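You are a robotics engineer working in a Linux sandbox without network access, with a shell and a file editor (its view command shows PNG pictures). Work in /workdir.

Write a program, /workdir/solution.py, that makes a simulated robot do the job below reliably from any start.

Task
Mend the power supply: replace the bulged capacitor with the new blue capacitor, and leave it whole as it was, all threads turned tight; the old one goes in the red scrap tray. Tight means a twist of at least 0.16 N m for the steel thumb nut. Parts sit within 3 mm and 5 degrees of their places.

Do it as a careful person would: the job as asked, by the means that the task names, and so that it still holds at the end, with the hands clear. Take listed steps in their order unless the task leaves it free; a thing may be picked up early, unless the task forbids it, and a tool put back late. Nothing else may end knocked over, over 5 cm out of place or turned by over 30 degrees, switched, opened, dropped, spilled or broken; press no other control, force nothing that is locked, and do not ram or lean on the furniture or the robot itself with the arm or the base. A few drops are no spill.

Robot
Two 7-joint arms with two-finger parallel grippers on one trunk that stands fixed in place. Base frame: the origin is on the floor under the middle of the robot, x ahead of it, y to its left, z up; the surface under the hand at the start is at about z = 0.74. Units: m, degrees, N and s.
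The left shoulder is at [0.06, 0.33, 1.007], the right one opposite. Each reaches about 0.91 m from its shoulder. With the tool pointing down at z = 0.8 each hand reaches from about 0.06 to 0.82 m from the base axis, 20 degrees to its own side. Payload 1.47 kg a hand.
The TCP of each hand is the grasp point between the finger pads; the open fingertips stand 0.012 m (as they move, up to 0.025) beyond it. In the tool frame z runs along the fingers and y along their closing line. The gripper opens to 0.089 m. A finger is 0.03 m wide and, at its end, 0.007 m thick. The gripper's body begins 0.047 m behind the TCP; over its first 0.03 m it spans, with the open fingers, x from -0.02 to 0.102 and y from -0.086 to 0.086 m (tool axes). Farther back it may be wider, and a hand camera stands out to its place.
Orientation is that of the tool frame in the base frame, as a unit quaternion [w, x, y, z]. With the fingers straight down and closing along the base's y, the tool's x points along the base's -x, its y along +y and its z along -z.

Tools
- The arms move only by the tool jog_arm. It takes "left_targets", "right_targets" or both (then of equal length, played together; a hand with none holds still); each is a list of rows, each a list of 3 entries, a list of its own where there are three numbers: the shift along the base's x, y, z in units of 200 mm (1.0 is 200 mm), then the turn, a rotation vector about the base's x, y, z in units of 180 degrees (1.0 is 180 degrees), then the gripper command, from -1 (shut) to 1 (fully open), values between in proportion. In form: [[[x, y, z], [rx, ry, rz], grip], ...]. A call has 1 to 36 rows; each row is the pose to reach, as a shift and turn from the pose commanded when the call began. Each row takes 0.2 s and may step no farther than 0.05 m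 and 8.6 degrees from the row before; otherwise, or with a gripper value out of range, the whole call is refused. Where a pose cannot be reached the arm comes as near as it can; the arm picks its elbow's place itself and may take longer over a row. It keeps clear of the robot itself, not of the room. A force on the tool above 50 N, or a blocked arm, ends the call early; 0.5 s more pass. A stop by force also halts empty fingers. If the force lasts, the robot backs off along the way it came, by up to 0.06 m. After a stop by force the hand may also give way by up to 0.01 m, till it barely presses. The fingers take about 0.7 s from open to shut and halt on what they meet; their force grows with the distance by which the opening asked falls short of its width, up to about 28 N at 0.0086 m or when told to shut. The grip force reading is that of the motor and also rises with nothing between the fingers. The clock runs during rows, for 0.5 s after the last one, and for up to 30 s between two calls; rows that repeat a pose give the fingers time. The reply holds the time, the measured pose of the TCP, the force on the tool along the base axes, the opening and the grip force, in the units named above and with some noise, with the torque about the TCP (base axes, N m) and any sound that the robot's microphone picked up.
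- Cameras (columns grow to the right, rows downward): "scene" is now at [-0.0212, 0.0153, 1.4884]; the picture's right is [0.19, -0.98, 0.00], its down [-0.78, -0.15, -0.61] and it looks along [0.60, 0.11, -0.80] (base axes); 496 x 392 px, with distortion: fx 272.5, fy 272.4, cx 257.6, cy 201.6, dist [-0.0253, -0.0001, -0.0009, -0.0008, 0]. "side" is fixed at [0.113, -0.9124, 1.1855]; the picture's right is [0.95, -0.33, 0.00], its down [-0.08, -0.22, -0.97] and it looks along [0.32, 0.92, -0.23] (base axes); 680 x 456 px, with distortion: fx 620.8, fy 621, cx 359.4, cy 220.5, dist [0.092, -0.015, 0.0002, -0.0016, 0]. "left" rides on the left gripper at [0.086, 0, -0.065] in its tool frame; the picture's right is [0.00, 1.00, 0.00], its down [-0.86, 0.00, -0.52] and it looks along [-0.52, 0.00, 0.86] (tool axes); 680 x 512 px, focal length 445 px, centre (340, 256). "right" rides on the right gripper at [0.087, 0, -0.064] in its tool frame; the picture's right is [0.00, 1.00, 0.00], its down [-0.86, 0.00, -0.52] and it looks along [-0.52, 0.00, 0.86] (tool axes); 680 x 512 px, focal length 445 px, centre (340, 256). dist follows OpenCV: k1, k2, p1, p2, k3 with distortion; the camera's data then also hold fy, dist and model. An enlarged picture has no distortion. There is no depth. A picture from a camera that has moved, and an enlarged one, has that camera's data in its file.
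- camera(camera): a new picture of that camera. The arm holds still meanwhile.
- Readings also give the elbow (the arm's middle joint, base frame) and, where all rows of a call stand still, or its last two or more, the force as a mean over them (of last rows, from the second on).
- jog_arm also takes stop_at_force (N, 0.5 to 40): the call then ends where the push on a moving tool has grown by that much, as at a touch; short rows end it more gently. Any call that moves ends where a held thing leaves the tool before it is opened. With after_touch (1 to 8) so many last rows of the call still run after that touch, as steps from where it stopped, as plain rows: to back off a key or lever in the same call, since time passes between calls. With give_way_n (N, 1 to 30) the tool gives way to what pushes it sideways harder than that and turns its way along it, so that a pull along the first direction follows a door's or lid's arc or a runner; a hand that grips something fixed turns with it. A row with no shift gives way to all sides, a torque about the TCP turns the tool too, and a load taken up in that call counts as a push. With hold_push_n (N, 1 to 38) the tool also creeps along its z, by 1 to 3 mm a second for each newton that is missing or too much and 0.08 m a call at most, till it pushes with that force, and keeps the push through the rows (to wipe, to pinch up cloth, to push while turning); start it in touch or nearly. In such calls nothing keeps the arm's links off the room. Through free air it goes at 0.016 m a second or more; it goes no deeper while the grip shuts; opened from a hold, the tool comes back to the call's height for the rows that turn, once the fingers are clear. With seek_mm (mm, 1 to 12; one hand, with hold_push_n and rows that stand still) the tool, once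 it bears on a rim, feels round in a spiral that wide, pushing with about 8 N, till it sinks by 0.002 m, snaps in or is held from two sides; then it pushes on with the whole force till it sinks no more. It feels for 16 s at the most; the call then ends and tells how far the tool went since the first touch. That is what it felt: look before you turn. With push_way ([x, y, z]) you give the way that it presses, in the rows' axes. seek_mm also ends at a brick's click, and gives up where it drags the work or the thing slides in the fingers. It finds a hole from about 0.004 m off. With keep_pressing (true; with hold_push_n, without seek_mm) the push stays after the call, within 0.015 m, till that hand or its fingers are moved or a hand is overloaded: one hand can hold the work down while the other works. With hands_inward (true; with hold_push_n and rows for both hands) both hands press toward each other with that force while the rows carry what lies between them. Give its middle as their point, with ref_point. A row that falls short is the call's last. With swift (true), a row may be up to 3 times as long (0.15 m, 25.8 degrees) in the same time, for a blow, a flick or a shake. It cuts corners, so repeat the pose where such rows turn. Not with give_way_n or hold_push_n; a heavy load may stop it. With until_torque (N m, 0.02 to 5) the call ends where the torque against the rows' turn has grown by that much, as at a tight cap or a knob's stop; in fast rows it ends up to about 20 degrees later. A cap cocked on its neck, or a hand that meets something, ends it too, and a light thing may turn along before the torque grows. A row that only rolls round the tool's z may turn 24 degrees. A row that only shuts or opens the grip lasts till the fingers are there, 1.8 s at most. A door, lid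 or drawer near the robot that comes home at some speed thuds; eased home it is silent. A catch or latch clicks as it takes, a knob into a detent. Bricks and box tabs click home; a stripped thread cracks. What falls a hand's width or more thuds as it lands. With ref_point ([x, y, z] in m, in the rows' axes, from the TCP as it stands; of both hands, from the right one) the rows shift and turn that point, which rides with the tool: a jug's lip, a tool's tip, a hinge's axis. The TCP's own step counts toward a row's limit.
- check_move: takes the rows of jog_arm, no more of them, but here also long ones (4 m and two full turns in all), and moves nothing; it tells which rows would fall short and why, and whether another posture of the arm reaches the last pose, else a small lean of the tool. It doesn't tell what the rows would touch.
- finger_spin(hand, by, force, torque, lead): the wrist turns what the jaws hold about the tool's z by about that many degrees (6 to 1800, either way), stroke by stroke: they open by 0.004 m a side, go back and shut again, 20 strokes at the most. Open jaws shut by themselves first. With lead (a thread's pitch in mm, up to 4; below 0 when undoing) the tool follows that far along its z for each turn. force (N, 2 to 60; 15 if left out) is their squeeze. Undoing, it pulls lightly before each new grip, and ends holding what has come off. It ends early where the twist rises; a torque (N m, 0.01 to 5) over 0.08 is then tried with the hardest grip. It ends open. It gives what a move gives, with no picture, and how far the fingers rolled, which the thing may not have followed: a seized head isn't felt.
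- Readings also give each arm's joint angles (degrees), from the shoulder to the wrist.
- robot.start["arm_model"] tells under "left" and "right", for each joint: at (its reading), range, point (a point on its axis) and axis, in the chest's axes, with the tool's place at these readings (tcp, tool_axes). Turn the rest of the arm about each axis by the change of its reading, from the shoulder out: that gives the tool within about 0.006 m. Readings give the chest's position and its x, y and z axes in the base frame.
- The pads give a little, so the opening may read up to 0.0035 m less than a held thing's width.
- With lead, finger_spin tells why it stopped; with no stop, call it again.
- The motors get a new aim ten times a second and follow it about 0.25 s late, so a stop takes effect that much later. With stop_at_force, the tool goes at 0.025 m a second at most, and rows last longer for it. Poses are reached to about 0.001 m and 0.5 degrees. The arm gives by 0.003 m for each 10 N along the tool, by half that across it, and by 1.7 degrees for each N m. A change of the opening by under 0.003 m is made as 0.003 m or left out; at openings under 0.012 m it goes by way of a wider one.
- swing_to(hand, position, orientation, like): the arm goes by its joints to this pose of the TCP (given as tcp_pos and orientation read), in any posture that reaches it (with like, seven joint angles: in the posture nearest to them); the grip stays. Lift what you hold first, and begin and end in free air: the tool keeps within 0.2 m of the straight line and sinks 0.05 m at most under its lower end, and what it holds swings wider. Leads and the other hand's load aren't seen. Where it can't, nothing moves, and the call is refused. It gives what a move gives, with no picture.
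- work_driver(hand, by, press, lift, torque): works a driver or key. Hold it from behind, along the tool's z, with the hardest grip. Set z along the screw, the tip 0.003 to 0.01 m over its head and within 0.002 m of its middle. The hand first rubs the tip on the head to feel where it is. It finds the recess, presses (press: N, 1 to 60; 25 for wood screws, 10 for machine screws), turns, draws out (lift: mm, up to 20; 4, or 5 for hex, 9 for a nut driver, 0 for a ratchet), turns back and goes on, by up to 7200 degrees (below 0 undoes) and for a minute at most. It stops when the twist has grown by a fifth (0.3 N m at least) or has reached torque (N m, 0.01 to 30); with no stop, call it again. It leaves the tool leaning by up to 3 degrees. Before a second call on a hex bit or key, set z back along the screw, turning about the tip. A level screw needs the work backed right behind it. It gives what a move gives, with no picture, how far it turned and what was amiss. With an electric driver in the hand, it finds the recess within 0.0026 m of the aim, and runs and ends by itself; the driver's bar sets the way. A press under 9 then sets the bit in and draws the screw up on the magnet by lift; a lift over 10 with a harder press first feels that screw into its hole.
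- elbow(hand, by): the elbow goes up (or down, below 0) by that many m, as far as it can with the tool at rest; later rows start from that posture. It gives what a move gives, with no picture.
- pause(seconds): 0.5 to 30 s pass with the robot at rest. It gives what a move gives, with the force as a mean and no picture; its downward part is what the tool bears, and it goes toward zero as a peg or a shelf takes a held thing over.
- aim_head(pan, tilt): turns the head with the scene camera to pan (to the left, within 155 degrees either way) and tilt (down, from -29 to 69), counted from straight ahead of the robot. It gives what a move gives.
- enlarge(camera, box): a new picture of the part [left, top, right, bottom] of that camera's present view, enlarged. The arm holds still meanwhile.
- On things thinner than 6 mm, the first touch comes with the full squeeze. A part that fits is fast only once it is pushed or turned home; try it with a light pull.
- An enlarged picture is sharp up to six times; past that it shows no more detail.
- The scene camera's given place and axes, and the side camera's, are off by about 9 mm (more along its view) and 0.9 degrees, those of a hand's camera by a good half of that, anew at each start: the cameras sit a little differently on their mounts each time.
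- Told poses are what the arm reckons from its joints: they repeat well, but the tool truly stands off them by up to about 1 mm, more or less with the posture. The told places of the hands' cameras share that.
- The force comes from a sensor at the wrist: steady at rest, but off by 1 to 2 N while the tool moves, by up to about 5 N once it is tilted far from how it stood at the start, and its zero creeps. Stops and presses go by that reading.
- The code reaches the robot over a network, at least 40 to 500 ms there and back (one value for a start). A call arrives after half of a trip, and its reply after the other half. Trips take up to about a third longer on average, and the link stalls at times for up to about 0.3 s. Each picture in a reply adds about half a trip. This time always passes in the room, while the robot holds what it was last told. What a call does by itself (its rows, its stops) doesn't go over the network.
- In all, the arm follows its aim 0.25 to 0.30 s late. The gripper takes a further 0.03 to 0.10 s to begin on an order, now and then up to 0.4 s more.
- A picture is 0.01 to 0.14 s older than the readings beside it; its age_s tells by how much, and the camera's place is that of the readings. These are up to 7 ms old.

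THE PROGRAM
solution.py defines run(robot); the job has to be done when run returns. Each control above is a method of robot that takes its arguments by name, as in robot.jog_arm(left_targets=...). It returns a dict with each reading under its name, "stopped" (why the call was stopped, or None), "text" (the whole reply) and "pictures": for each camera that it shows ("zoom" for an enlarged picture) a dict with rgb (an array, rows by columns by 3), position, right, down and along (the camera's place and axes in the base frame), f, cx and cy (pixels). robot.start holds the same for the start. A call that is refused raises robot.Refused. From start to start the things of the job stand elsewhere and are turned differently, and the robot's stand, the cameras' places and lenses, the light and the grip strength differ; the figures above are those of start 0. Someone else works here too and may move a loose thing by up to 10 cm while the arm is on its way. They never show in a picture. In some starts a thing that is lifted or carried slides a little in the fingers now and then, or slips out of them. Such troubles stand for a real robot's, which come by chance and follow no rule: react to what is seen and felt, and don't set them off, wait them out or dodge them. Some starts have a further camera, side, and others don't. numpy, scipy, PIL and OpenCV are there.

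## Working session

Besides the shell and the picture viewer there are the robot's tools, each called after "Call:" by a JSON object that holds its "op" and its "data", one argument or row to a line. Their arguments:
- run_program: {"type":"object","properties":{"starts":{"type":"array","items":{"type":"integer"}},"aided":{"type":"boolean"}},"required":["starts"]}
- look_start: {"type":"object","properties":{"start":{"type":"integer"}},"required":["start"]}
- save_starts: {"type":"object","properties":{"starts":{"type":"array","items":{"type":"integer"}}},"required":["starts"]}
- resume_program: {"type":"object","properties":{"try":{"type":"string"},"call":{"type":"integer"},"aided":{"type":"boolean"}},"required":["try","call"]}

Start 0 reads:
t: 0.0
left_tcp_pos: [0.362, 0.2884, 1.1289]
left_orientation: [0.0, 0.0, 1.0, 0.0]
left_force: [0.0, 0.0, 0.0]
left_wrist_torque: [0.0, 0.0, 0.0]
left_gripper_width: 0.0888
left_gripper_force: 0.1
left_joint angles: [48.0, -37.1, -25.5, 118.8, -15.1, 95.4, -154.2]
left_elbow: [-0.016, 0.4481, 1.2689]
right_tcp_pos: [0.4619, -0.0261, 1.1191]
right_orientation: [0.0, 0.0, 1.0, 0.0]
right_force: [0.0, 0.0, 0.0]
right_wrist_torque: [0.0, 0.0, 0.0]
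right_gripper_width: 0.0888
right_gripper_force: 0.0
right_joint angles: [25.3, 6.5, 12.9, 84.3, -1.4, 89.4, -141.9]
right_elbow: [0.131, -0.2839, 1.2919]
chest position: [-0.0, -0.0001, 1.007]
chest axes: [[1.0, 0.0, 0.0], [0.0, 1.0, 0.0], [0.0, 0.0, 1.0]]
head pan, tilt: [10.8, 52.7]
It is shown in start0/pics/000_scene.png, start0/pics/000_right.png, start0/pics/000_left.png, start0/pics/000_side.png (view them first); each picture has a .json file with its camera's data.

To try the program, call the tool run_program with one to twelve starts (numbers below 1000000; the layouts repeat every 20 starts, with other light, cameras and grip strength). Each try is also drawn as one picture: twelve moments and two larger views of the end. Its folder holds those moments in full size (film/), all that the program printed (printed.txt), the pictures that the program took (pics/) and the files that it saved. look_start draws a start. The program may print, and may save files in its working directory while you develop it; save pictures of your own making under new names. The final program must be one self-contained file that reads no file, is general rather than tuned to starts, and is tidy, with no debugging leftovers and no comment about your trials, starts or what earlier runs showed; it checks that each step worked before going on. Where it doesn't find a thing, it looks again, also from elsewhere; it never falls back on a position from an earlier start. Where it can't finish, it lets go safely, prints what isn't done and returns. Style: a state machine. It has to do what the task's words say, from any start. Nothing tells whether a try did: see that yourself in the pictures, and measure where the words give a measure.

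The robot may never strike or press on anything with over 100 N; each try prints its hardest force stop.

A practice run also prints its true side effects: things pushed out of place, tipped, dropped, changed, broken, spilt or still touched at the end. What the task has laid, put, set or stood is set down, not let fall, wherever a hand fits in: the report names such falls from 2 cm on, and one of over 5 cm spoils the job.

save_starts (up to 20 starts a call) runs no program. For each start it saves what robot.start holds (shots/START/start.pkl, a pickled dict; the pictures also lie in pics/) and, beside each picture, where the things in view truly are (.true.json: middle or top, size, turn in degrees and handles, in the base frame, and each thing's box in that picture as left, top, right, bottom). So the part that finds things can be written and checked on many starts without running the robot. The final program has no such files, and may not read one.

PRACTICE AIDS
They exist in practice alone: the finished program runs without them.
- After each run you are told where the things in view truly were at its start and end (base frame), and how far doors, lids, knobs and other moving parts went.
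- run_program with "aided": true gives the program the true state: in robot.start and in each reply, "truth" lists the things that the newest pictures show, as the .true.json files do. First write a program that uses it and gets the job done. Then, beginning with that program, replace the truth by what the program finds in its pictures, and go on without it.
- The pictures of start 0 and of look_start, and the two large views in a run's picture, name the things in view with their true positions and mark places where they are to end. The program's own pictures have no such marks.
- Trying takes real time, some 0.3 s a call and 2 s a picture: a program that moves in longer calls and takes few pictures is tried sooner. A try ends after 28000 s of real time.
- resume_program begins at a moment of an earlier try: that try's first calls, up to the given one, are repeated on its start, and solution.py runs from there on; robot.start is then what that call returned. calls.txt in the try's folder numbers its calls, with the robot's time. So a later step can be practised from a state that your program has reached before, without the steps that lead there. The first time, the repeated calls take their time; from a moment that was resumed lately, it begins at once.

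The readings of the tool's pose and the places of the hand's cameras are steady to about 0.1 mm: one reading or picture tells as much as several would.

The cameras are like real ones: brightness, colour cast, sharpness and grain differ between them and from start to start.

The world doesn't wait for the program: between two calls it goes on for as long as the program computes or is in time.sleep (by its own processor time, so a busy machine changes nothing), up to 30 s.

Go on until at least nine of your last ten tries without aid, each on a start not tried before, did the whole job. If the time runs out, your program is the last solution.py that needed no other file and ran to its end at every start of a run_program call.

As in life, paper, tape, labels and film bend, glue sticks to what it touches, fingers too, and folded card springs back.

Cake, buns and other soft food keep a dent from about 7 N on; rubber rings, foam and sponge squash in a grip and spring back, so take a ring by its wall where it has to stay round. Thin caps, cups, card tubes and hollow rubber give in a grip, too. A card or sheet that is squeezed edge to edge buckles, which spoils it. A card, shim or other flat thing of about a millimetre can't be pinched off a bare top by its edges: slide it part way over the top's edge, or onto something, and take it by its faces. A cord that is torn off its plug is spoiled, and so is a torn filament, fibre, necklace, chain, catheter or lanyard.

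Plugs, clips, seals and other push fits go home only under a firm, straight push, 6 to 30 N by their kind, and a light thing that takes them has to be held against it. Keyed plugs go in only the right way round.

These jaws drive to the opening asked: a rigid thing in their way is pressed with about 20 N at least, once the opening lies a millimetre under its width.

```bash
cd /workdir; ls -laR . | head -50; for f in start0/pics/*.json; do echo $f; cat $f; echo; done
```

```text
.:
total 16
drwxr-xr-x  4 agent agent 4096 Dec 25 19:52 .
drwxr-xr-x 22 root  root  4096 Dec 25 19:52 ..
drwxr-xr-x  2 agent agent 4096 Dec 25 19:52 pics
drwxr-xr-x  3 agent agent 4096 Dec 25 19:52 start0

./pics:
total 8
drwxr-xr-x 2 agent agent 4096 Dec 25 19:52 .
drwxr-xr-x 4 agent agent 4096 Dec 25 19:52 ..

./start0:
total 12
drwxr-xr-x 3 agent agent 4096 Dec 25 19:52 .
drwxr-xr-x 4 agent agent 4096 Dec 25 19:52 ..
drwxr-xr-x 2 agent agent 4096 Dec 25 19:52 pics

./start0/pics:
total 1724
drwxr-xr-x 2 agent agent   4096 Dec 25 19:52 .
drwxr-xr-x 3 agent agent   4096 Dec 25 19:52 ..
-rw-r--r-- 1 agent agent    193 Jan  1  1970 000_left.json
-rw-r--r-- 1 agent agent 504957 Jan  1  1970 000_left.png
-rw-r--r-- 1 agent agent    192 Jan  1  1970 000_right.json
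-rw-r--r-- 1 agent agent 453527 Jan  1  1970 000_right.png
-rw-r--r-- 1 agent agent    280 Jan  1  1970 000_scene.json
-rw-r--r-- 1 agent agent 315461 Jan  1  1970 000_scene.png
-rw-r--r-- 1 agent agent    274 Jan  1  1970 000_side.json
-rw-r--r-- 1 agent agent 455923 Jan  1  1970 000_side.png
start0/pics/000_left.json
{"position": [0.2762, 0.2878, 1.1935], "right": [0.0004, 1.0, 0.0019], "down": [0.855, -0.0013, 0.5188], "along": [0.5188, 0.0013, -0.855], "f": 445.0, "cx": 340.0, "cy": 256.0, "age_s": 0.014}
start0/pics/000_right.json
{"position": [0.375, -0.0254, 1.1844], "right": [-0.0, 1.0, 0.0012], "down": [0.8549, -0.0005, 0.5188], "along": [0.5188, 0.001, -0.8549], "f": 445.0, "cx": 340.0, "cy": 256.0, "age_s": 0.022}
start0/pics/000_scene.json
{"position": [-0.0212, 0.0153, 1.4884], "right": [0.1867, -0.9824, 0.0], "down": [-0.7813, -0.1485, -0.6063], "along": [0.5956, 0.1132, -0.7953], "f": 272.5, "cx": 257.6, "cy": 201.6, "fy": 272.4, "dist": [-0.0253, -0.0001, -0.0009, -0.0008, 0], "model": "radial", "age_s": 0.044}
start0/pics/000_side.json
{"position": [0.113, -0.9124, 1.1855], "right": [0.9452, -0.3266, 0.0], "down": [-0.0755, -0.2184, -0.9729], "along": [0.3177, 0.9196, -0.2311], "f": 620.8, "cx": 359.4, "cy": 220.5, "fy": 621.0, "dist": [0.092, -0.015, 0.0002, -0.0016, 0], "model": "radial", "age_s": 0.02}
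```

View /workdir/start0/pics/000_scene.png

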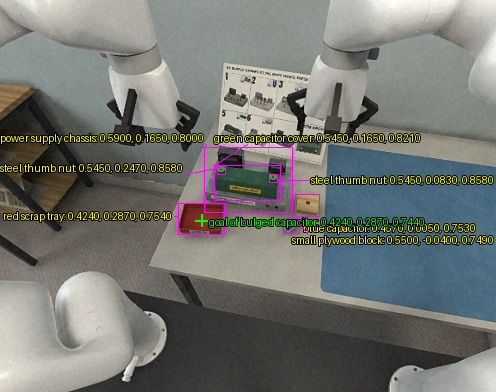

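View /workdir/start0/pics/000_right.png

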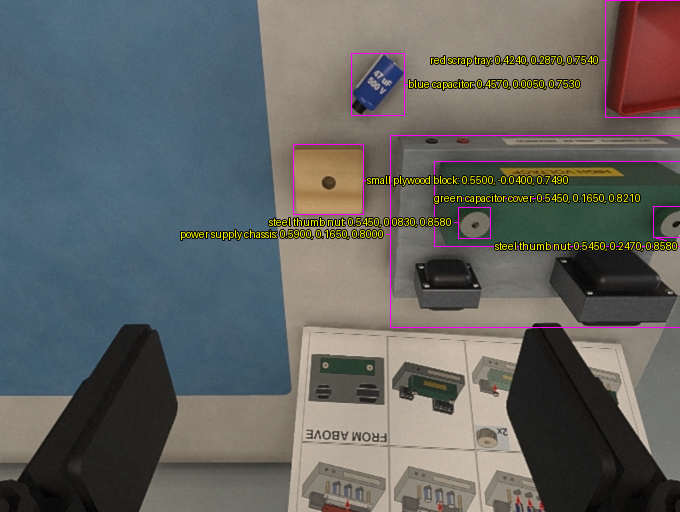

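View /workdir/start0/pics/000_left.png

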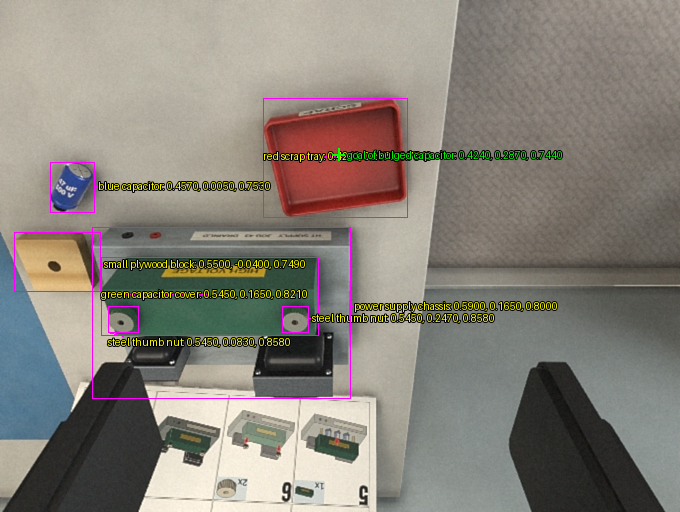

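View /workdir/start0/pics/000_side.png

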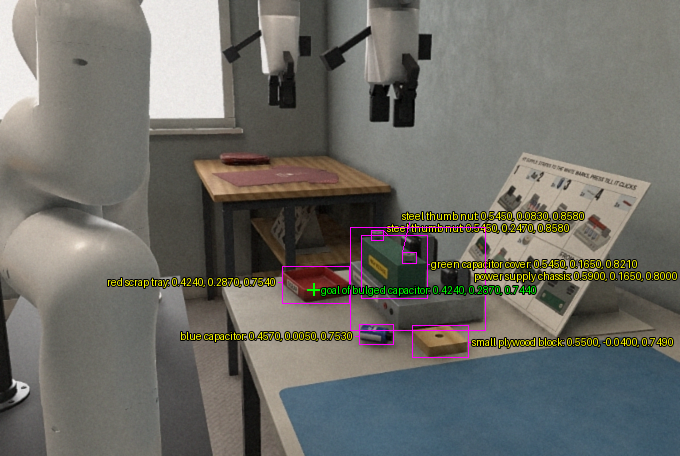

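Call:
{"op": "save_starts", "data": {
  "starts": [0,1,2,3,4,5,6,7,8,9,10,11,12,13,14,15,16,17,18,19]
}}

```text
shots/0: start.pkl, pics/000_scene.true.json, pics/000_right.true.json, pics/000_left.true.json, pics/000_side.true.json
shots/1: start.pkl, pics/000_scene.true.json, pics/000_right.true.json, pics/000_left.true.json, pics/000_side.true.json
shots/2: start.pkl, pics/000_scene.true.json, pics/000_right.true.json, pics/000_left.true.json, pics/000_side.true.json
shots/3: start.pkl, pics/000_scene.true.json, pics/000_right.true.json, pics/000_left.true.json, pics/000_side.true.json
shots/4: start.pkl, pics/000_scene.true.json, pics/000_right.true.json, pics/000_left.true.json, pics/000_side.true.json
shots/5: start.pkl, pics/000_scene.true.json, pics/000_right.true.json, pics/000_left.true.json, pics/000_side.true.json
shots/6: start.pkl, pics/000_scene.true.json, pics/000_right.true.json, pics/000_left.true.json, pics/000_side.true.json
shots/7: start.pkl, pics/000_scene.true.json, pics/000_right.true.json, pics/000_left.true.json, pics/000_side.true.json
shots/8: start.pkl, pics/000_scene.true.json, pics/000_right.true.json, pics/000_left.true.json, pics/000_side.true.json
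shots/9: start.pkl, pics/000_scene.true.json, pics/000_right.true.json, pics/000_left.true.json, pics/000_side.true.json
shots/10: start.pkl, pics/000_scene.true.json, pics/000_right.true.json, pics/000_left.true.json, pics/000_side.true.json
shots/11: start.pkl, pics/000_scene.true.json, pics/000_right.true.json, pics/000_left.true.json, pics/000_side.true.json
shots/12: start.pkl, pics/000_scene.true.json, pics/000_right.true.json, pics/000_left.true.json, pics/000_side.true.json
shots/13: start.pkl, pics/000_scene.true.json, pics/000_right.true.json, pics/000_left.true.json, pics/000_side.true.json
shots/14: start.pkl, pics/000_scene.true.json, pics/000_right.true.json, pics/000_left.true.json, pics/000_side.true.json
shots/15: start.pkl, pics/000_scene.true.json, pics/000_right.true.json, pics/000_left.true.json, pics/000_side.true.json
shots/16: start.pkl, pics/000_scene.true.json, pics/000_right.true.json, pics/000_left.true.json, pics/000_side.true.json
shots/17: start.pkl, pics/000_scene.true.json, pics/000_right.true.json, pics/000_left.true.json, pics/000_side.true.json
shots/18: start.pkl, pics/000_scene.true.json, pics/000_right.true.json, pics/000_left.true.json, pics/000_side.true.json
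shots/19: start.pkl, pics/000_scene.true.json, pics/000_right.true.json, pics/000_left.true.json, pics/000_side.true.json
```

```bash
cd /workdir; ls; nproc; free -g; python3 -c "import cv2, numpy, scipy, sys; print(cv2.__version__, numpy.__version__, scipy.__version__, sys.version)"; pip list 2>/dev/null
```

```text
pics
shots
start0
2
               total        used        free      shared  buff/cache   available
Mem:               3           0           3           0           0           3
Swap:              0           0           0
4.12.0 2.3.5 1.16.1 3.13.15 (main, Aug  5 2026, 12:25:43) [GCC 15.3.0]
```

```bash
cd /workdir; ls -R shots/0; cat shots/0/pics/000_scene.true.json; echo; python3 -c "
import pickle
d=pickle.load(open('shots/0/start.pkl','rb'))
for k,v in d.items():
    if k=='pictures':
        for c,p in v.items(): print(c,{a:(b if a!='rgb' else b.shape) for a,b in p.items()})
    else: print(k,':',v)
"
```

```text
shots/0:
pics
start.pkl

shots/0/pics:
000_left.json
000_left.png
000_left.true.json
000_right.json
000_right.png
000_right.true.json
000_scene.json
000_scene.png
000_scene.true.json
000_side.json
000_side.png
000_side.true.json
{"time_s": 0.0, "things": [{"name": "green capacitor cover", "centre": [0.545, 0.165, 0.821], "size": [0.2, 0.056, 0.06], "yaw": -90.0, "tilt": 0, "foot_top_z": [0.791, 0.851], "box": [214, 165, 280, 200]}, {"name": "blue capacitor", "centre": [0.457, 0.005, 0.753], "size": [0.027, 0.027, 0.054], "yaw": -39.0, "tilt": 90, "foot_top_z": [0.74, 0.767], "box": [283, 218, 299, 233]}, {"name": "steel thumb nut", "centre": [0.545, 0.247, 0.858], "size": [0.024, 0.024, 0.014], "yaw": -90.0, "tilt": 0, "foot_top_z": [0.851, 0.865], "box": [217, 166, 225, 174]}, {"name": "steel thumb nut", "centre": [0.545, 0.083, 0.858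], "size": [0.024, 0.024, 0.014], "yaw": -90.0, "tilt": 0, "foot_top_z": [0.851, 0.865], "box": [269, 174, 277, 182]}, {"name": "red scrap tray", "top": [0.424, 0.287, 0.744], "size": [0.12, 0.09], "yaw": -81.0}, {"name": "small plywood block", "centre": [0.55, -0.04, 0.749], "size": [0.07, 0.07, 0.018], "yaw": -90.0, "tilt": 0, "foot_top_z": [0.74, 0.758], "box": [295, 194, 319, 216]}, {"name": "red scrap tray", "centre": [0.424, 0.287, 0.754], "size": [0.13, 0.1, 0.028], "yaw": -81.0, "tilt": 0, "foot_top_z": [0.74, 0.768], "box": [178, 203, 224, 234]}, {"name": "power supply chassis", "centre": [0.59, 0.165, 0.8], "size": [0.27, 0.17, 0.12], "yaw": -90.0, "tilt": 0, "foot_top_z": [0.74, 0.86], "box": [204, 147, 292, 212]}]}
stopped : None
text : t: 0.0
left_tcp_pos: [0.362, 0.2884, 1.1289]
left_orientation: [0.0, 0.0, 1.0, 0.0]
left_force: [0.0, 0.0, 0.0]
left_wrist_torque: [0.0, 0.0, 0.0]
left_gripper_width: 0.0888
left_gripper_force: 0.1
left_joint angles: [48.0, -37.1, -25.5, 118.8, -15.1, 95.4, -154.2]
left_elbow: [-0.016, 0.4481, 1.2689]
right_tcp_pos: [0.4619, -0.0261, 1.1191]
right_orientation: [0.0, 0.0, 1.0, 0.0]
right_force: [0.0, 0.0, 0.0]
right_wrist_torque: [0.0, 0.0, 0.0]
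right_gripper_width: 0.0888
right_gripper_force: 0.0
right_joint angles: [25.3, 6.5, 12.9, 84.3, -1.4, 89.4, -141.9]
right_elbow: [0.131, -0.2839, 1.2919]
chest position: [-0.0, -0.0001, 1.007]
chest axes: [[1.0, 0.0, 0.0], [0.0, 1.0, 0.0], [0.0, 0.0, 1.0]]
head pan, tilt: [10.8, 52.7]
t : 0.0
left_tcp_pos : [0.362, 0.2884, 1.1289]
left_orientation : [0.0, 0.0, 1.0, 0.0]
left_force : [0.0, 0.0, 0.0]
left_wrist_torque : [0.0, 0.0, 0.0]
left_gripper_width : 0.0888
left_gripper_force : 0.1
left_joint angles : [48.0, -37.1, -25.5, 118.8, -15.1, 95.4, -154.2]
left_elbow : [-0.016, 0.4481, 1.2689]
right_tcp_pos : [0.4619, -0.0261, 1.1191]
right_orientation : [0.0, 0.0, 1.0, 0.0]
right_force : [0.0, 0.0, 0.0]
right_wrist_torque : [0.0, 0.0, 0.0]
right_gripper_width : 0.0888
right_gripper_force : 0.0
right_joint angles : [25.3, 6.5, 12.9, 84.3, -1.4, 89.4, -141.9]
right_elbow : [0.131, -0.2839, 1.2919]
chest position : [-0.0, -0.0001, 1.007]
chest axes : [[1.0, 0.0, 0.0], [0.0, 1.0, 0.0], [0.0, 0.0, 1.0]]
head pan, tilt : [10.8, 52.7]
scene {'position': array([-0.0212,  0.0153,  1.4884]), 'right': array([ 0.1867, -0.9824,  0.    ]), 'down': array([-0.7813, -0.1485, -0.6063]), 'along': array([ 0.5956,  0.1132, -0.7953]), 'f': 272.5, 'cx': 257.6, 'cy': 201.6, 'fy': 272.4, 'dist': array([-0.0253, -0.0001, -0.0009, -0.0008,  0.    ]), 'model': 'radial', 'age_s': 0.044, 'rgb': (392, 496, 3)}
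right {'position': array([ 0.375 , -0.0254,  1.1844]), 'right': array([-0.    ,  1.    ,  0.0012]), 'down': array([ 8.549e-01, -5.000e-04,  5.188e-01]), 'along': array([ 0.5188,  0.001 , -0.8549]), 'f': 445.0, 'cx': 340.0, 'cy': 256.0, 'age_s': 0.022, 'rgb': (512, 680, 3)}
left {'position': array([0.2762, 0.2878, 1.1935]), 'right': array([4.0e-04, 1.0e+00, 1.9e-03]), 'down': array([ 0.855 , -0.0013,  0.5188]), 'along': array([ 0.5188,  0.0013, -0.855 ]), 'f': 445.0, 'cx': 340.0, 'cy': 256.0, 'age_s': 0.014, 'rgb': (512, 680, 3)}
side {'position': array([ 0.113 , -0.9124,  1.1855]), 'right': array([ 0.9452, -0.3266,  0.    ]), 'down': array([-0.0755, -0.2184, -0.9729]), 'along': array([ 0.3177,  0.9196, -0.2311]), 'f': 620.8, 'cx': 359.4, 'cy': 220.5, 'fy': 621.0, 'dist': array([ 0.092 , -0.015 ,  0.0002, -0.0016,  0.    ]), 'model': 'radial', 'age_s': 0.02, 'rgb': (456, 680, 3)}
arm_model : {'left': {'at': [48.03, -37.06, -25.49, 118.76, -15.12, 95.36, -154.24], 'range': [[-175.0, 175.0], [-116.0, 118.0], [-175.0, 175.0], [-3.0, 181.0], [-175.0, 175.0], [-95.0, 178.0], [-175.0, 175.0]], 'point': [[0.06, 0.33, 0.0], [0.06, 0.33, 0.0], [-0.0581, 0.4613, 0.2338], [-0.016, 0.4483, 0.2624], [0.2936, 0.3213, 0.3687], [0.2936, 0.3213, 0.3687], [0.362, 0.2883, 0.2717]], 'axis': [[0.0, 0.0, -1.0], [0.7435, 0.6688, 0.0], [0.4031, -0.4481, -0.798], [0.4414, 0.859, -0.2594], [-0.8967, 0.4328, -0.0929], [0.4346, 0.9006, 0.0003], [0.0003, -0.0004, 1.0]], 'slides': [False, False, False, False, False, False, False], 'tcp': [0.362, 0.2883, 0.1219], 'tool_axes': [[-1.0, 0.0, 0.0003], [0.0, 1.0, 0.0004], [-0.0003, 0.0004, -1.0]]}, 'right': {'at': [25.26, 6.47, 12.93, 84.34, -1.45, 89.36, -141.89], 'range': [[-175.0, 175.0], [-116.0, 118.0], [-175.0, 175.0], [-3.0, 181.0], [-175.0, 175.0],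 [-95.0, 178.0], [-175.0, 175.0]], 'point': [[0.06, -0.33, 0.0], [0.06, -0.33, 0.0], [0.0899, -0.3159, 0.2911], [0.1308, -0.2836, 0.2854], [0.4021, -0.0731, 0.3589], [0.4021, -0.0731, 0.3589], [0.4619, -0.0262, 0.2619]], 'axis': [[0.0, 0.0, 1.0], [-0.4268, 0.9043, 0.0], [0.1019, 0.0481, 0.9936], [-0.6171, 0.7865, 0.0252], [0.7865, 0.6175, -0.0114], [-0.6175, 0.7866, -0.0001], [-0.0002, -0.0002, -1.0]], 'slides': [False, False, False, False, False, False, False], 'tcp': [0.4618, -0.0262, 0.1121], 'tool_axes': [[-1.0, -0.0004, 0.0002], [-0.0004, 1.0, -0.0002], [-0.0002, -0.0002, -1.0]]}}
```

```bash
cd /workdir; mkdir -p dev; python3 -c "
from PIL import Image
ims=[Image.open(f'shots/{i}/pics/000_scene.png') for i in range(20)]
for i in ims: print(i.size,end=' ')
for b in range(2):
    W=Image.new('RGB',(496*4,392*3))
    for k,im in enumerate(ims[b*10:b*10+10]):
        W.paste(im,((k%4)*496,(k//4)*392))
    W.save(f'dev/scenes{b}.png')
"
```

```text
(496, 392) (496, 392) (496, 392) (496, 392) (496, 392) (496, 392) (496, 392) (496, 392) (496, 392) (496, 392) (496, 392) (496, 392) (496, 392) (496, 392) (496, 392) (496, 392) (496, 392) (496, 392) (496, 392) (496, 392) 
```

View /workdir/dev/scenes0.png

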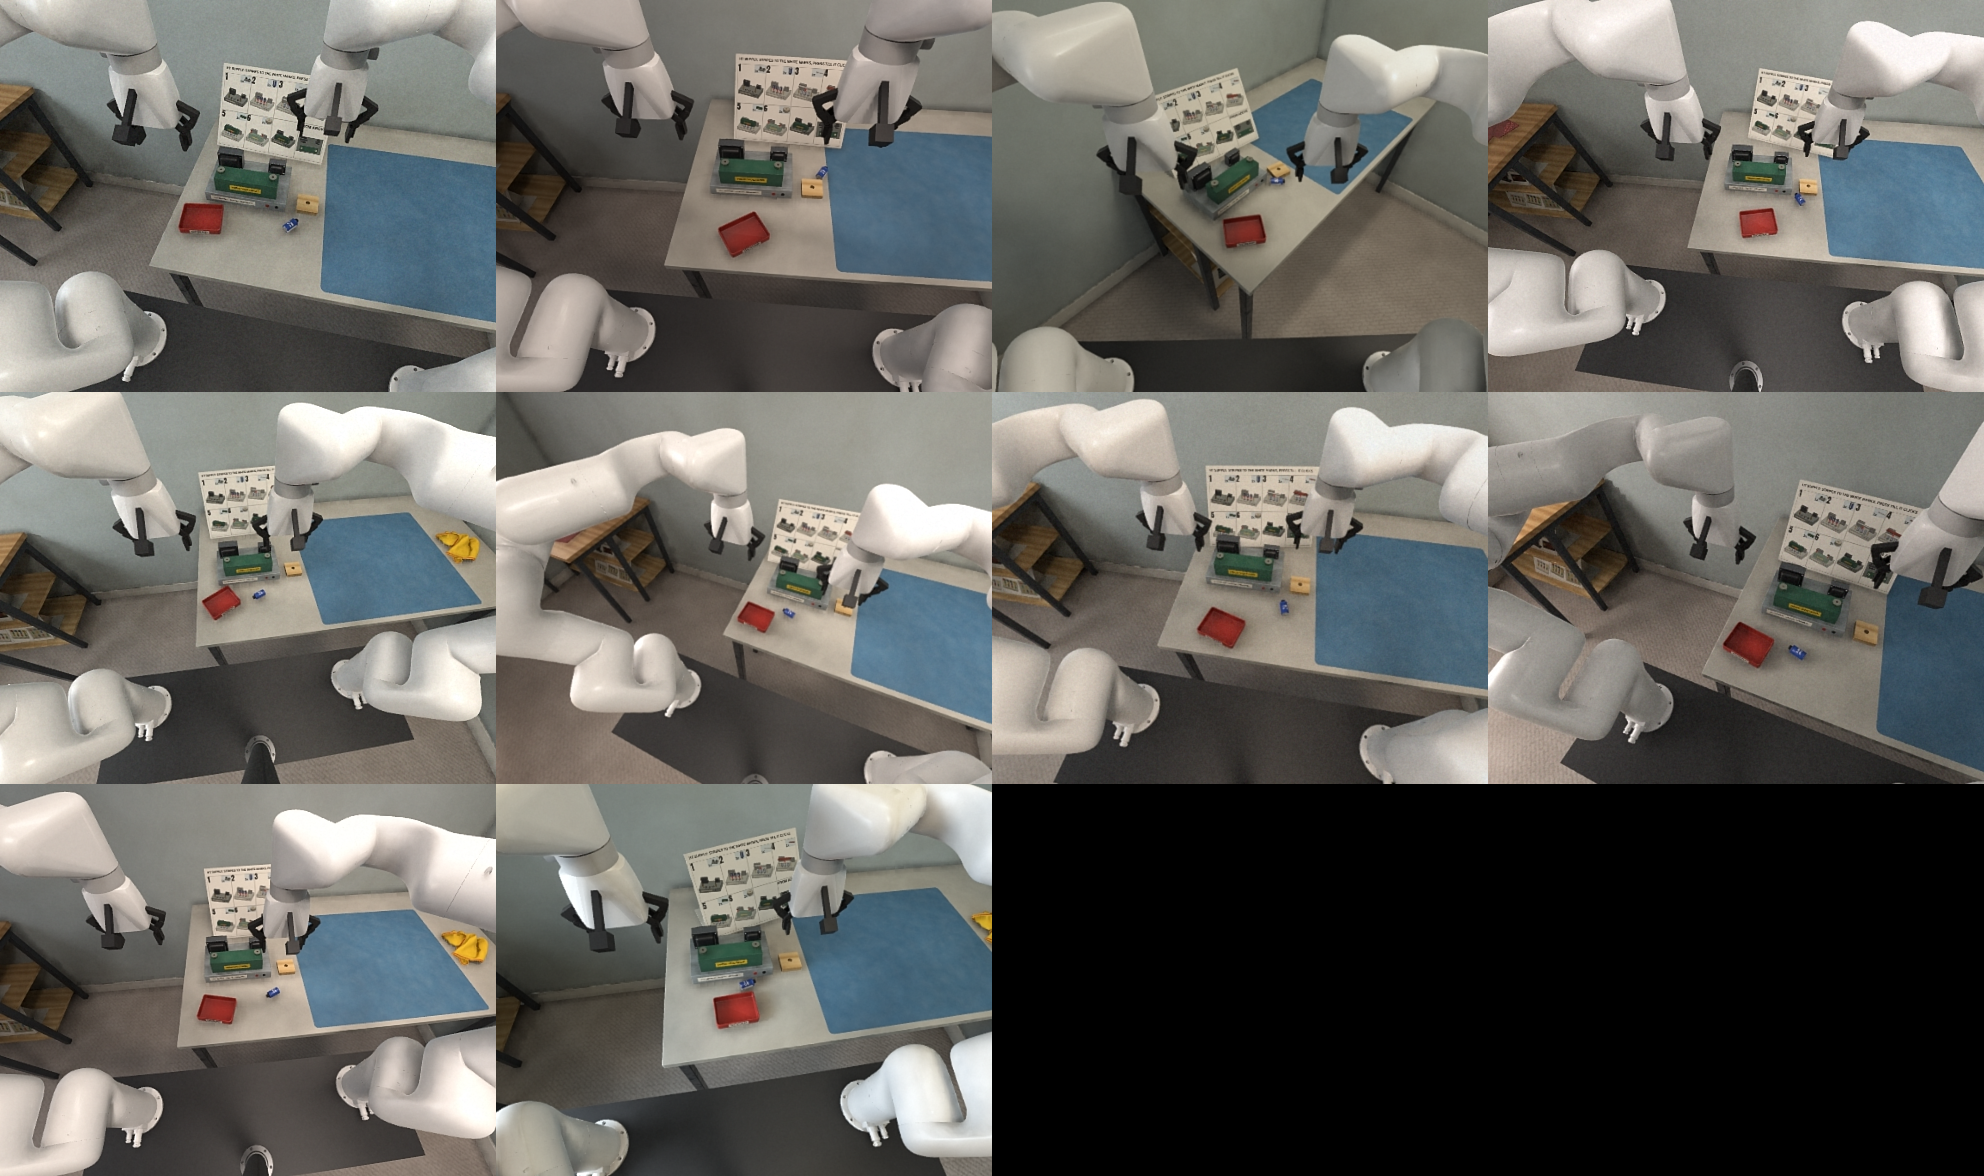

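View /workdir/dev/scenes1.png

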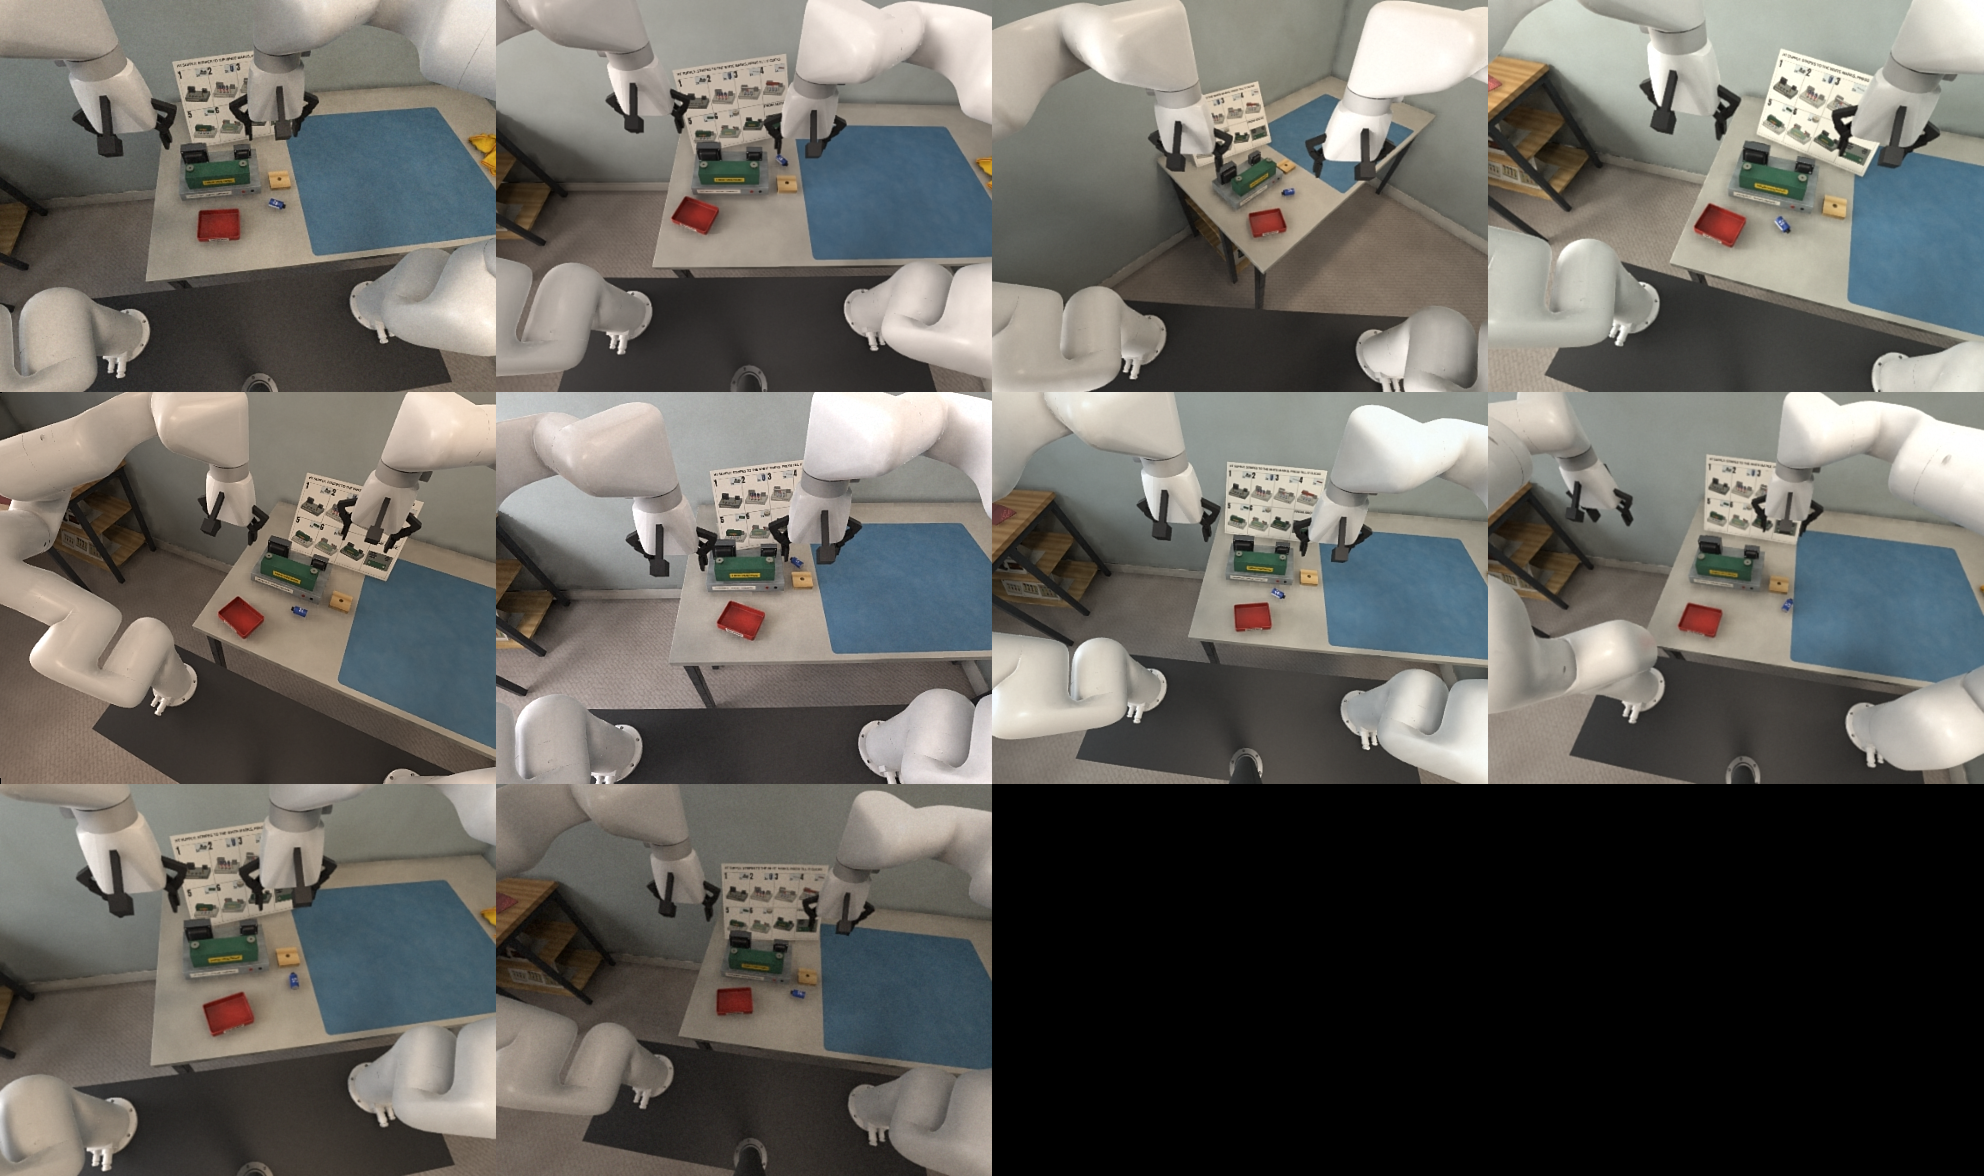

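```bash
cd /workdir; python3 -c "
import json,pickle,glob
for i in range(20):
    th={}
    for f in glob.glob(f'shots/{i}/pics/*.true.json'):
        for t in json.load(open(f))['things']:
            if 'centre' in t: th[(t['name'],tuple(t['centre']))]=t
    d=pickle.load(open(f'shots/{i}/start.pkl','rb'))
    print(i,'L',d['left_tcp_pos'],'R',d['right_tcp_pos'],d['head pan, tilt'], d['chest position'])
    for k in sorted(th): t=th[k]; print('    ',t['name'][:14],t['centre'],t['size'],t['yaw'],t['tilt'])
"
```

```text
0 L [0.362, 0.2884, 1.1289] R [0.4619, -0.0261, 1.1191] [10.8, 52.7] [-0.0, -0.0001, 1.007]
     blue capacitor [0.457, 0.005, 0.753] [0.027, 0.027, 0.054] -39.0 90
     green capacito [0.545, 0.165, 0.821] [0.2, 0.056, 0.06] -90.0 0
     power supply c [0.59, 0.165, 0.8] [0.27, 0.17, 0.12] -90.0 0
     red scrap tray [0.424, 0.287, 0.754] [0.13, 0.1, 0.028] -81.0 0
     small plywood  [0.55, -0.04, 0.749] [0.07, 0.07, 0.018] -90.0 0
     steel thumb nu [0.545, 0.083, 0.858] [0.024, 0.024, 0.014] -90.0 0
     steel thumb nu [0.545, 0.247, 0.858] [0.024, 0.024, 0.014] -90.0 0
1 L [0.3955, 0.2404, 1.1105] R [0.3659, -0.1392, 1.1463] [5.4, 56.1] [-0.0, 0.0002, 1.0071]
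     blue capacitor [0.623, -0.18, 0.753] [0.027, 0.027, 0.054] -31.0 90
     green capacito [0.545, 0.065, 0.821] [0.2, 0.056, 0.06] -90.0 0
     power supply c [0.59, 0.065, 0.8] [0.27, 0.17, 0.12] -90.0 0
     red scrap tray [0.358, 0.073, 0.754] [0.13, 0.1, 0.028] -57.0 0
     small plywood  [0.55, -0.14, 0.749] [0.07, 0.07, 0.018] -90.0 0
     steel thumb nu [0.545, -0.017, 0.858] [0.024, 0.024, 0.014] -90.0 0
     steel thumb nu [0.545, 0.147, 0.858] [0.024, 0.024, 0.014] -90.0 0
2 L [0.3523, 0.171, 1.1232] R [0.4298, -0.1715, 1.0603] [-1.0, 49.7] [-0.0001, 0.0, 1.0071]
     blue capacitor [0.713, -0.123, 0.753] [0.027, 0.027, 0.054] -180.0 90
     green capacito [0.658, 0.042, 0.821] [0.2, 0.056, 0.06] -45.0 0
     red scrap tray [0.487, 0.008, 0.754] [0.13, 0.1, 0.028] -81.0 0
     steel thumb nu [0.6, 0.1, 0.858] [0.024, 0.024, 0.014] -45.0 0
     steel thumb nu [0.716, -0.016, 0.858] [0.024, 0.024, 0.014] -45.0 0
3 L [0.3461, 0.1832, 1.1089] R [0.4339, -0.1603, 1.0558] [5.3, 56.3] [0.0, -0.0001, 1.0071]
     blue capacitor [0.485, -0.152, 0.753] [0.027, 0.027, 0.054] 31.0 90
     green capacito [0.545, 0.015, 0.821] [0.2, 0.056, 0.06] -90.0 0
     power supply c [0.59, 0.015, 0.8] [0.27, 0.17, 0.12] -90.0 0
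     red scrap tray [0.362, 0.003, 0.754] [0.13, 0.1, 0.028] -77.0 0
     small plywood  [0.55, -0.19, 0.749] [0.07, 0.07, 0.018] -90.0 0
     steel thumb nu [0.545, -0.067, 0.858] [0.024, 0.024, 0.014] -90.0 0
     steel thumb nu [0.545, 0.097, 0.858] [0.024, 0.024, 0.014] -90.0 0
4 L [0.3558, 0.1638, 1.1395] R [0.3693, -0.1305, 1.098] [-6.8, 57.1] [-0.0001, 0.0001, 1.0069]
     blue capacitor [0.431, -0.065, 0.753] [0.027, 0.027, 0.054] 113.0 90
     green capacito [0.545, -0.035, 0.821] [0.2, 0.056, 0.06] -90.0 0
     power supply c [0.59, -0.035, 0.8] [0.27, 0.17, 0.12] -90.0 0
     red scrap tray [0.414, 0.091, 0.754] [0.13, 0.1, 0.028] -60.0 0
     small plywood  [0.55, -0.24, 0.749] [0.07, 0.07, 0.018] -90.0 0
     steel thumb nu [0.545, -0.117, 0.858] [0.024, 0.024, 0.014] -90.0 0
     steel thumb nu [0.545, 0.047, 0.858] [0.024, 0.024, 0.014] -90.0 0
5 L [0.388, 0.2522, 1.1095] R [0.3864, -0.0632, 1.0563] [20.8, 51.8] [-0.0, 0.0001, 1.0071]
     blue capacitor [0.483, 0.077, 0.753] [0.027, 0.027, 0.054] 73.0 90
     green capacito [0.595, 0.065, 0.821] [0.2, 0.056, 0.06] -90.0 0
     power supply c [0.64, 0.065, 0.8] [0.27, 0.17, 0.12] -90.0 0
     red scrap tray [0.414, 0.197, 0.754] [0.13, 0.1, 0.028] -96.0 0
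     small plywood  [0.6, -0.14, 0.749] [0.07, 0.07, 0.018] -90.0 0
     steel thumb nu [0.595, -0.017, 0.858] [0.024, 0.024, 0.014] -90.0 0
     steel thumb nu [0.595, 0.147, 0.858] [0.024, 0.024, 0.014] -90.0 0
6 L [0.3946, 0.2419, 1.0574] R [0.4542, -0.0885, 1.0451] [9.3, 55.6] [-0.0002, 0.0, 1.007]
     blue capacitor [0.445, -0.04, 0.753] [0.027, 0.027, 0.054] 13.0 90
     green capacito [0.545, 0.115, 0.821] [0.2, 0.056, 0.06] -90.0 0
     power supply c [0.59, 0.115, 0.8] [0.27, 0.17, 0.12] -90.0 0
     red scrap tray [0.335, 0.153, 0.754] [0.13, 0.1, 0.028] -107.0 0
     small plywood  [0.55, -0.09, 0.749] [0.07, 0.07, 0.018] -90.0 0
     steel thumb nu [0.545, 0.033, 0.858] [0.024, 0.024, 0.014] -90.0 0
     steel thumb nu [0.545, 0.197, 0.858] [0.024, 0.024, 0.014] -90.0 0
7 L [0.392, 0.2467, 1.049] R [0.3644, -0.1429, 1.121] [20.7, 52.6] [-0.0002, 0.0, 1.007]
     blue capacitor [0.356, 0.001, 0.753] [0.027, 0.027, 0.054] 73.0 90
     green capacito [0.495, 0.015, 0.821] [0.2, 0.056, 0.06] -90.0 0
     power supply c [0.54, 0.015, 0.8] [0.27, 0.17, 0.12] -90.0 0
     red scrap tray [0.326, 0.146, 0.754] [0.13, 0.1, 0.028] -100.0 0
     small plywood  [0.5, -0.19, 0.749] [0.07, 0.07, 0.018] -90.0 0
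     steel thumb nu [0.495, -0.067, 0.858] [0.024, 0.024, 0.014] -90.0 0
     steel thumb nu [0.495, 0.097, 0.858] [0.024, 0.024, 0.014] -90.0 0
8 L [0.3972, 0.2383, 1.104] R [0.3746, -0.115, 1.0722] [-5.8, 56.3] [-0.0001, 0.0001, 1.0071]
     blue capacitor [0.422, -0.114, 0.753] [0.027, 0.027, 0.054] 116.0 90
     green capacito [0.545, 0.015, 0.821] [0.2, 0.056, 0.06] -90.0 0
     power supply c [0.59, 0.015, 0.8] [0.27, 0.17, 0.12] -90.0 0
     red scrap tray [0.373, 0.102, 0.754] [0.13, 0.1, 0.028] -104.0 0
     small plywood  [0.55, -0.19, 0.749] [0.07, 0.07, 0.018] -90.0 0
     steel thumb nu [0.545, -0.067, 0.858] [0.024, 0.024, 0.014] -90.0 0
     steel thumb nu [0.545, 0.097, 0.858] [0.024, 0.024, 0.014] -90.0 0
9 L [0.3629, 0.1468, 1.1233] R [0.4103, -0.2139, 1.0584] [-8.1, 56.0] [-0.0001, -0.0, 1.007]
     blue capacitor [0.475, -0.081, 0.753] [0.027, 0.027, 0.054] -73.0 90
     green capacito [0.545, -0.035, 0.821] [0.2, 0.056, 0.06] -90.0 0
     power supply c [0.59, -0.035, 0.8] [0.27, 0.17, 0.12] -90.0 0
     red scrap tray [0.384, -0.031, 0.754] [0.13, 0.1, 0.028] -87.0 0
     small plywood  [0.55, -0.24, 0.749] [0.07, 0.07, 0.018] -90.0 0
     steel thumb nu [0.545, -0.117, 0.858] [0.024, 0.024, 0.014] -90.0 0
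     steel thumb nu [0.545, 0.047, 0.858] [0.024, 0.024, 0.014] -90.0 0
10 L [0.3488, 0.1783, 1.1236] R [0.3827, -0.0819, 1.0943] [-5.8, 58.0] [0.0001, -0.0, 1.0071]
     blue capacitor [0.401, -0.119, 0.753] [0.027, 0.027, 0.054] -117.0 90
     green capacito [0.495, 0.065, 0.821] [0.2, 0.056, 0.06] -90.0 0
     power supply c [0.54, 0.065, 0.8] [0.27, 0.17, 0.12] -90.0 0
     red scrap tray [0.345, 0.077, 0.754] [0.13, 0.1, 0.028] -93.0 0
     small plywood  [0.5, -0.14, 0.749] [0.07, 0.07, 0.018] -90.0 0
     steel thumb nu [0.495, -0.017, 0.858] [0.024, 0.024, 0.014] -90.0 0
     steel thumb nu [0.495, 0.147, 0.858] [0.024, 0.024, 0.014] -90.0 0
11 L [0.4143, 0.2066, 1.0938] R [0.3739, -0.1166, 1.069] [-1.3, 57.9] [0.0, -0.0001, 1.007]
     blue capacitor [0.609, -0.132, 0.753] [0.027, 0.027, 0.054] -141.0 90
     green capacito [0.495, 0.065, 0.821] [0.2, 0.056, 0.06] -90.0 0
     power supply c [0.54, 0.065, 0.8] [0.27, 0.17, 0.12] -90.0 0
     red scrap tray [0.368, 0.179, 0.754] [0.13, 0.1, 0.028] -112.0 0
     small plywood  [0.5, -0.14, 0.749] [0.07, 0.07, 0.018] -90.0 0
     steel thumb nu [0.495, -0.017, 0.858] [0.024, 0.024, 0.014] -90.0 0
     steel thumb nu [0.495, 0.147, 0.858] [0.024, 0.024, 0.014] -90.0 0
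12 L [0.3599, 0.1544, 1.1472] R [0.3573, -0.161, 1.1411] [3.7, 51.3] [-0.0002, 0.0, 1.0071]
     blue capacitor [0.636, -0.101, 0.753] [0.027, 0.027, 0.054] 106.0 90
     green capacito [0.658, 0.042, 0.821] [0.2, 0.056, 0.06] -45.0 0
     red scrap tray [0.475, -0.015, 0.754] [0.13, 0.1, 0.028] -75.0 0
     steel thumb nu [0.6, 0.1, 0.858] [0.024, 0.024, 0.014] -45.0 0
     steel thumb nu [0.716, -0.016, 0.858] [0.024, 0.024, 0.014] -45.0 0
13 L [0.3326, 0.2086, 1.1396] R [0.3758, -0.112, 1.1149] [15.9, 56.4] [-0.0001, -0.0, 1.0069]
     blue capacitor [0.39, 0.005, 0.753] [0.027, 0.027, 0.054] -131.0 90
     green capacito [0.495, 0.065, 0.821] [0.2, 0.056, 0.06] -90.0 0
     power supply c [0.54, 0.065, 0.8] [0.27, 0.17, 0.12] -90.0 0
     red scrap tray [0.342, 0.189, 0.754] [0.13, 0.1, 0.028] -100.0 0
     small plywood  [0.5, -0.14, 0.749] [0.07, 0.07, 0.018] -90.0 0
     steel thumb nu [0.495, -0.017, 0.858] [0.024, 0.024, 0.014] -90.0 0
     steel thumb nu [0.495, 0.147, 0.858] [0.024, 0.024, 0.014] -90.0 0
14 L [0.3699, 0.2779, 1.0896] R [0.4629, -0.0175, 1.1093] [24.8, 54.7] [-0.0, 0.0002, 1.007]
     blue capacitor [0.446, 0.084, 0.753] [0.027, 0.027, 0.054] 90.0 90
     green capacito [0.545, 0.165, 0.821] [0.2, 0.056, 0.06] -90.0 0
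     power supply c [0.59, 0.165, 0.8] [0.27, 0.17, 0.12] -90.0 0
     red scrap tray [0.338, 0.256, 0.754] [0.13, 0.1, 0.028] -109.0 0
     small plywood  [0.55, -0.04, 0.749] [0.07, 0.07, 0.018] -90.0 0
     steel thumb nu [0.545, 0.083, 0.858] [0.024, 0.024, 0.014] -90.0 0
     steel thumb nu [0.545, 0.247, 0.858] [0.024, 0.024, 0.014] -90.0 0
15 L [0.3653, 0.1417, 1.0901] R [0.37, -0.1275, 1.1094] [-1.6, 52.3] [-0.0001, -0.0001, 1.0073]
     blue capacitor [0.689, -0.178, 0.753] [0.027, 0.027, 0.054] 42.0 90
     green capacito [0.595, 0.015, 0.821] [0.2, 0.056, 0.06] -90.0 0
     power supply c [0.64, 0.015, 0.8] [0.27, 0.17, 0.12] -90.0 0
     red scrap tray [0.431, 0.029, 0.754] [0.13, 0.1, 0.028] -114.0 0
     small plywood  [0.6, -0.19, 0.749] [0.07, 0.07, 0.018] -90.0 0
     steel thumb nu [0.595, -0.067, 0.858] [0.024, 0.024, 0.014] -90.0 0
     steel thumb nu [0.595, 0.097, 0.858] [0.024, 0.024, 0.014] -90.0 0
16 L [0.3442, 0.1869, 1.1347] R [0.3652, -0.1391, 1.0908] [5.3, 56.6] [-0.0001, -0.0, 1.0069]
     blue capacitor [0.452, -0.068, 0.753] [0.027, 0.027, 0.054] -117.0 90
     green capacito [0.545, 0.015, 0.821] [0.2, 0.056, 0.06] -90.0 0
     power supply c [0.59, 0.015, 0.8] [0.27, 0.17, 0.12] -90.0 0
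     red scrap tray [0.341, 0.026, 0.754] [0.13, 0.1, 0.028] -79.0 0
     small plywood  [0.55, -0.19, 0.749] [0.07, 0.07, 0.018] -90.0 0
     steel thumb nu [0.545, -0.067, 0.858] [0.024, 0.024, 0.014] -90.0 0
     steel thumb nu [0.545, 0.097, 0.858] [0.024, 0.024, 0.014] -90.0 0
17 L [0.4236, 0.4463, 1.0637] R [0.4628, -0.013, 1.0614] [9.0, 57.0] [-0.0001, -0.0001, 1.007]
     blue capacitor [0.414, -0.08, 0.753] [0.027, 0.027, 0.054] -24.0 90
     green capacito [0.495, 0.165, 0.821] [0.2, 0.056, 0.06] -90.0 0
     power supply c [0.54, 0.165, 0.8] [0.27, 0.17, 0.12] -90.0 0
     red scrap tray [0.304, 0.215, 0.754] [0.13, 0.1, 0.028] -94.0 0
     small plywood  [0.5, -0.04, 0.749] [0.07, 0.07, 0.018] -90.0 0
     steel thumb nu [0.495, 0.083, 0.858] [0.024, 0.024, 0.014] -90.0 0
     steel thumb nu [0.495, 0.247, 0.858] [0.024, 0.024, 0.014] -90.0 0
18 L [0.368, 0.1345, 1.1302] R [0.3726, -0.1205, 1.1116] [-8.3, 59.3] [0.0, -0.0, 1.0069]
     blue capacitor [0.405, -0.192, 0.753] [0.027, 0.027, 0.054] -4.0 90
     green capacito [0.495, 0.015, 0.821] [0.2, 0.056, 0.06] -90.0 0
     power supply c [0.54, 0.015, 0.8] [0.27, 0.17, 0.12] -90.0 0
     red scrap tray [0.315, 0.023, 0.754] [0.13, 0.1, 0.028] -77.0 0
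     small plywood  [0.5, -0.19, 0.749] [0.07, 0.07, 0.018] -90.0 0
     steel thumb nu [0.495, -0.067, 0.858] [0.024, 0.024, 0.014] -90.0 0
     steel thumb nu [0.495, 0.097, 0.858] [0.024, 0.024, 0.014] -90.0 0
19 L [0.4036, 0.2269, 1.0987] R [0.4427, -0.1346, 1.0634] [8.3, 56.5] [-0.0, -0.0, 1.007]
     blue capacitor [0.414, -0.104, 0.753] [0.027, 0.027, 0.054] 82.0 90
     green capacito [0.495, 0.065, 0.821] [0.2, 0.056, 0.06] -90.0 0
     power supply c [0.54, 0.065, 0.8] [0.27, 0.17, 0.12] -90.0 0
     power supply l [0.782, 0.032, 0.873] [0.42, 0.193, 0.265] -83.0 0
     red scrap tray [0.349, 0.126, 0.754] [0.13, 0.1, 0.028] -78.0 0
     small plywood  [0.5, -0.14, 0.749] [0.07, 0.07, 0.018] -90.0 0
     steel thumb nu [0.495, -0.017, 0.858] [0.024, 0.024, 0.014] -90.0 0
     steel thumb nu [0.495, 0.147, 0.858] [0.024, 0.024, 0.014] -90.0 0
```

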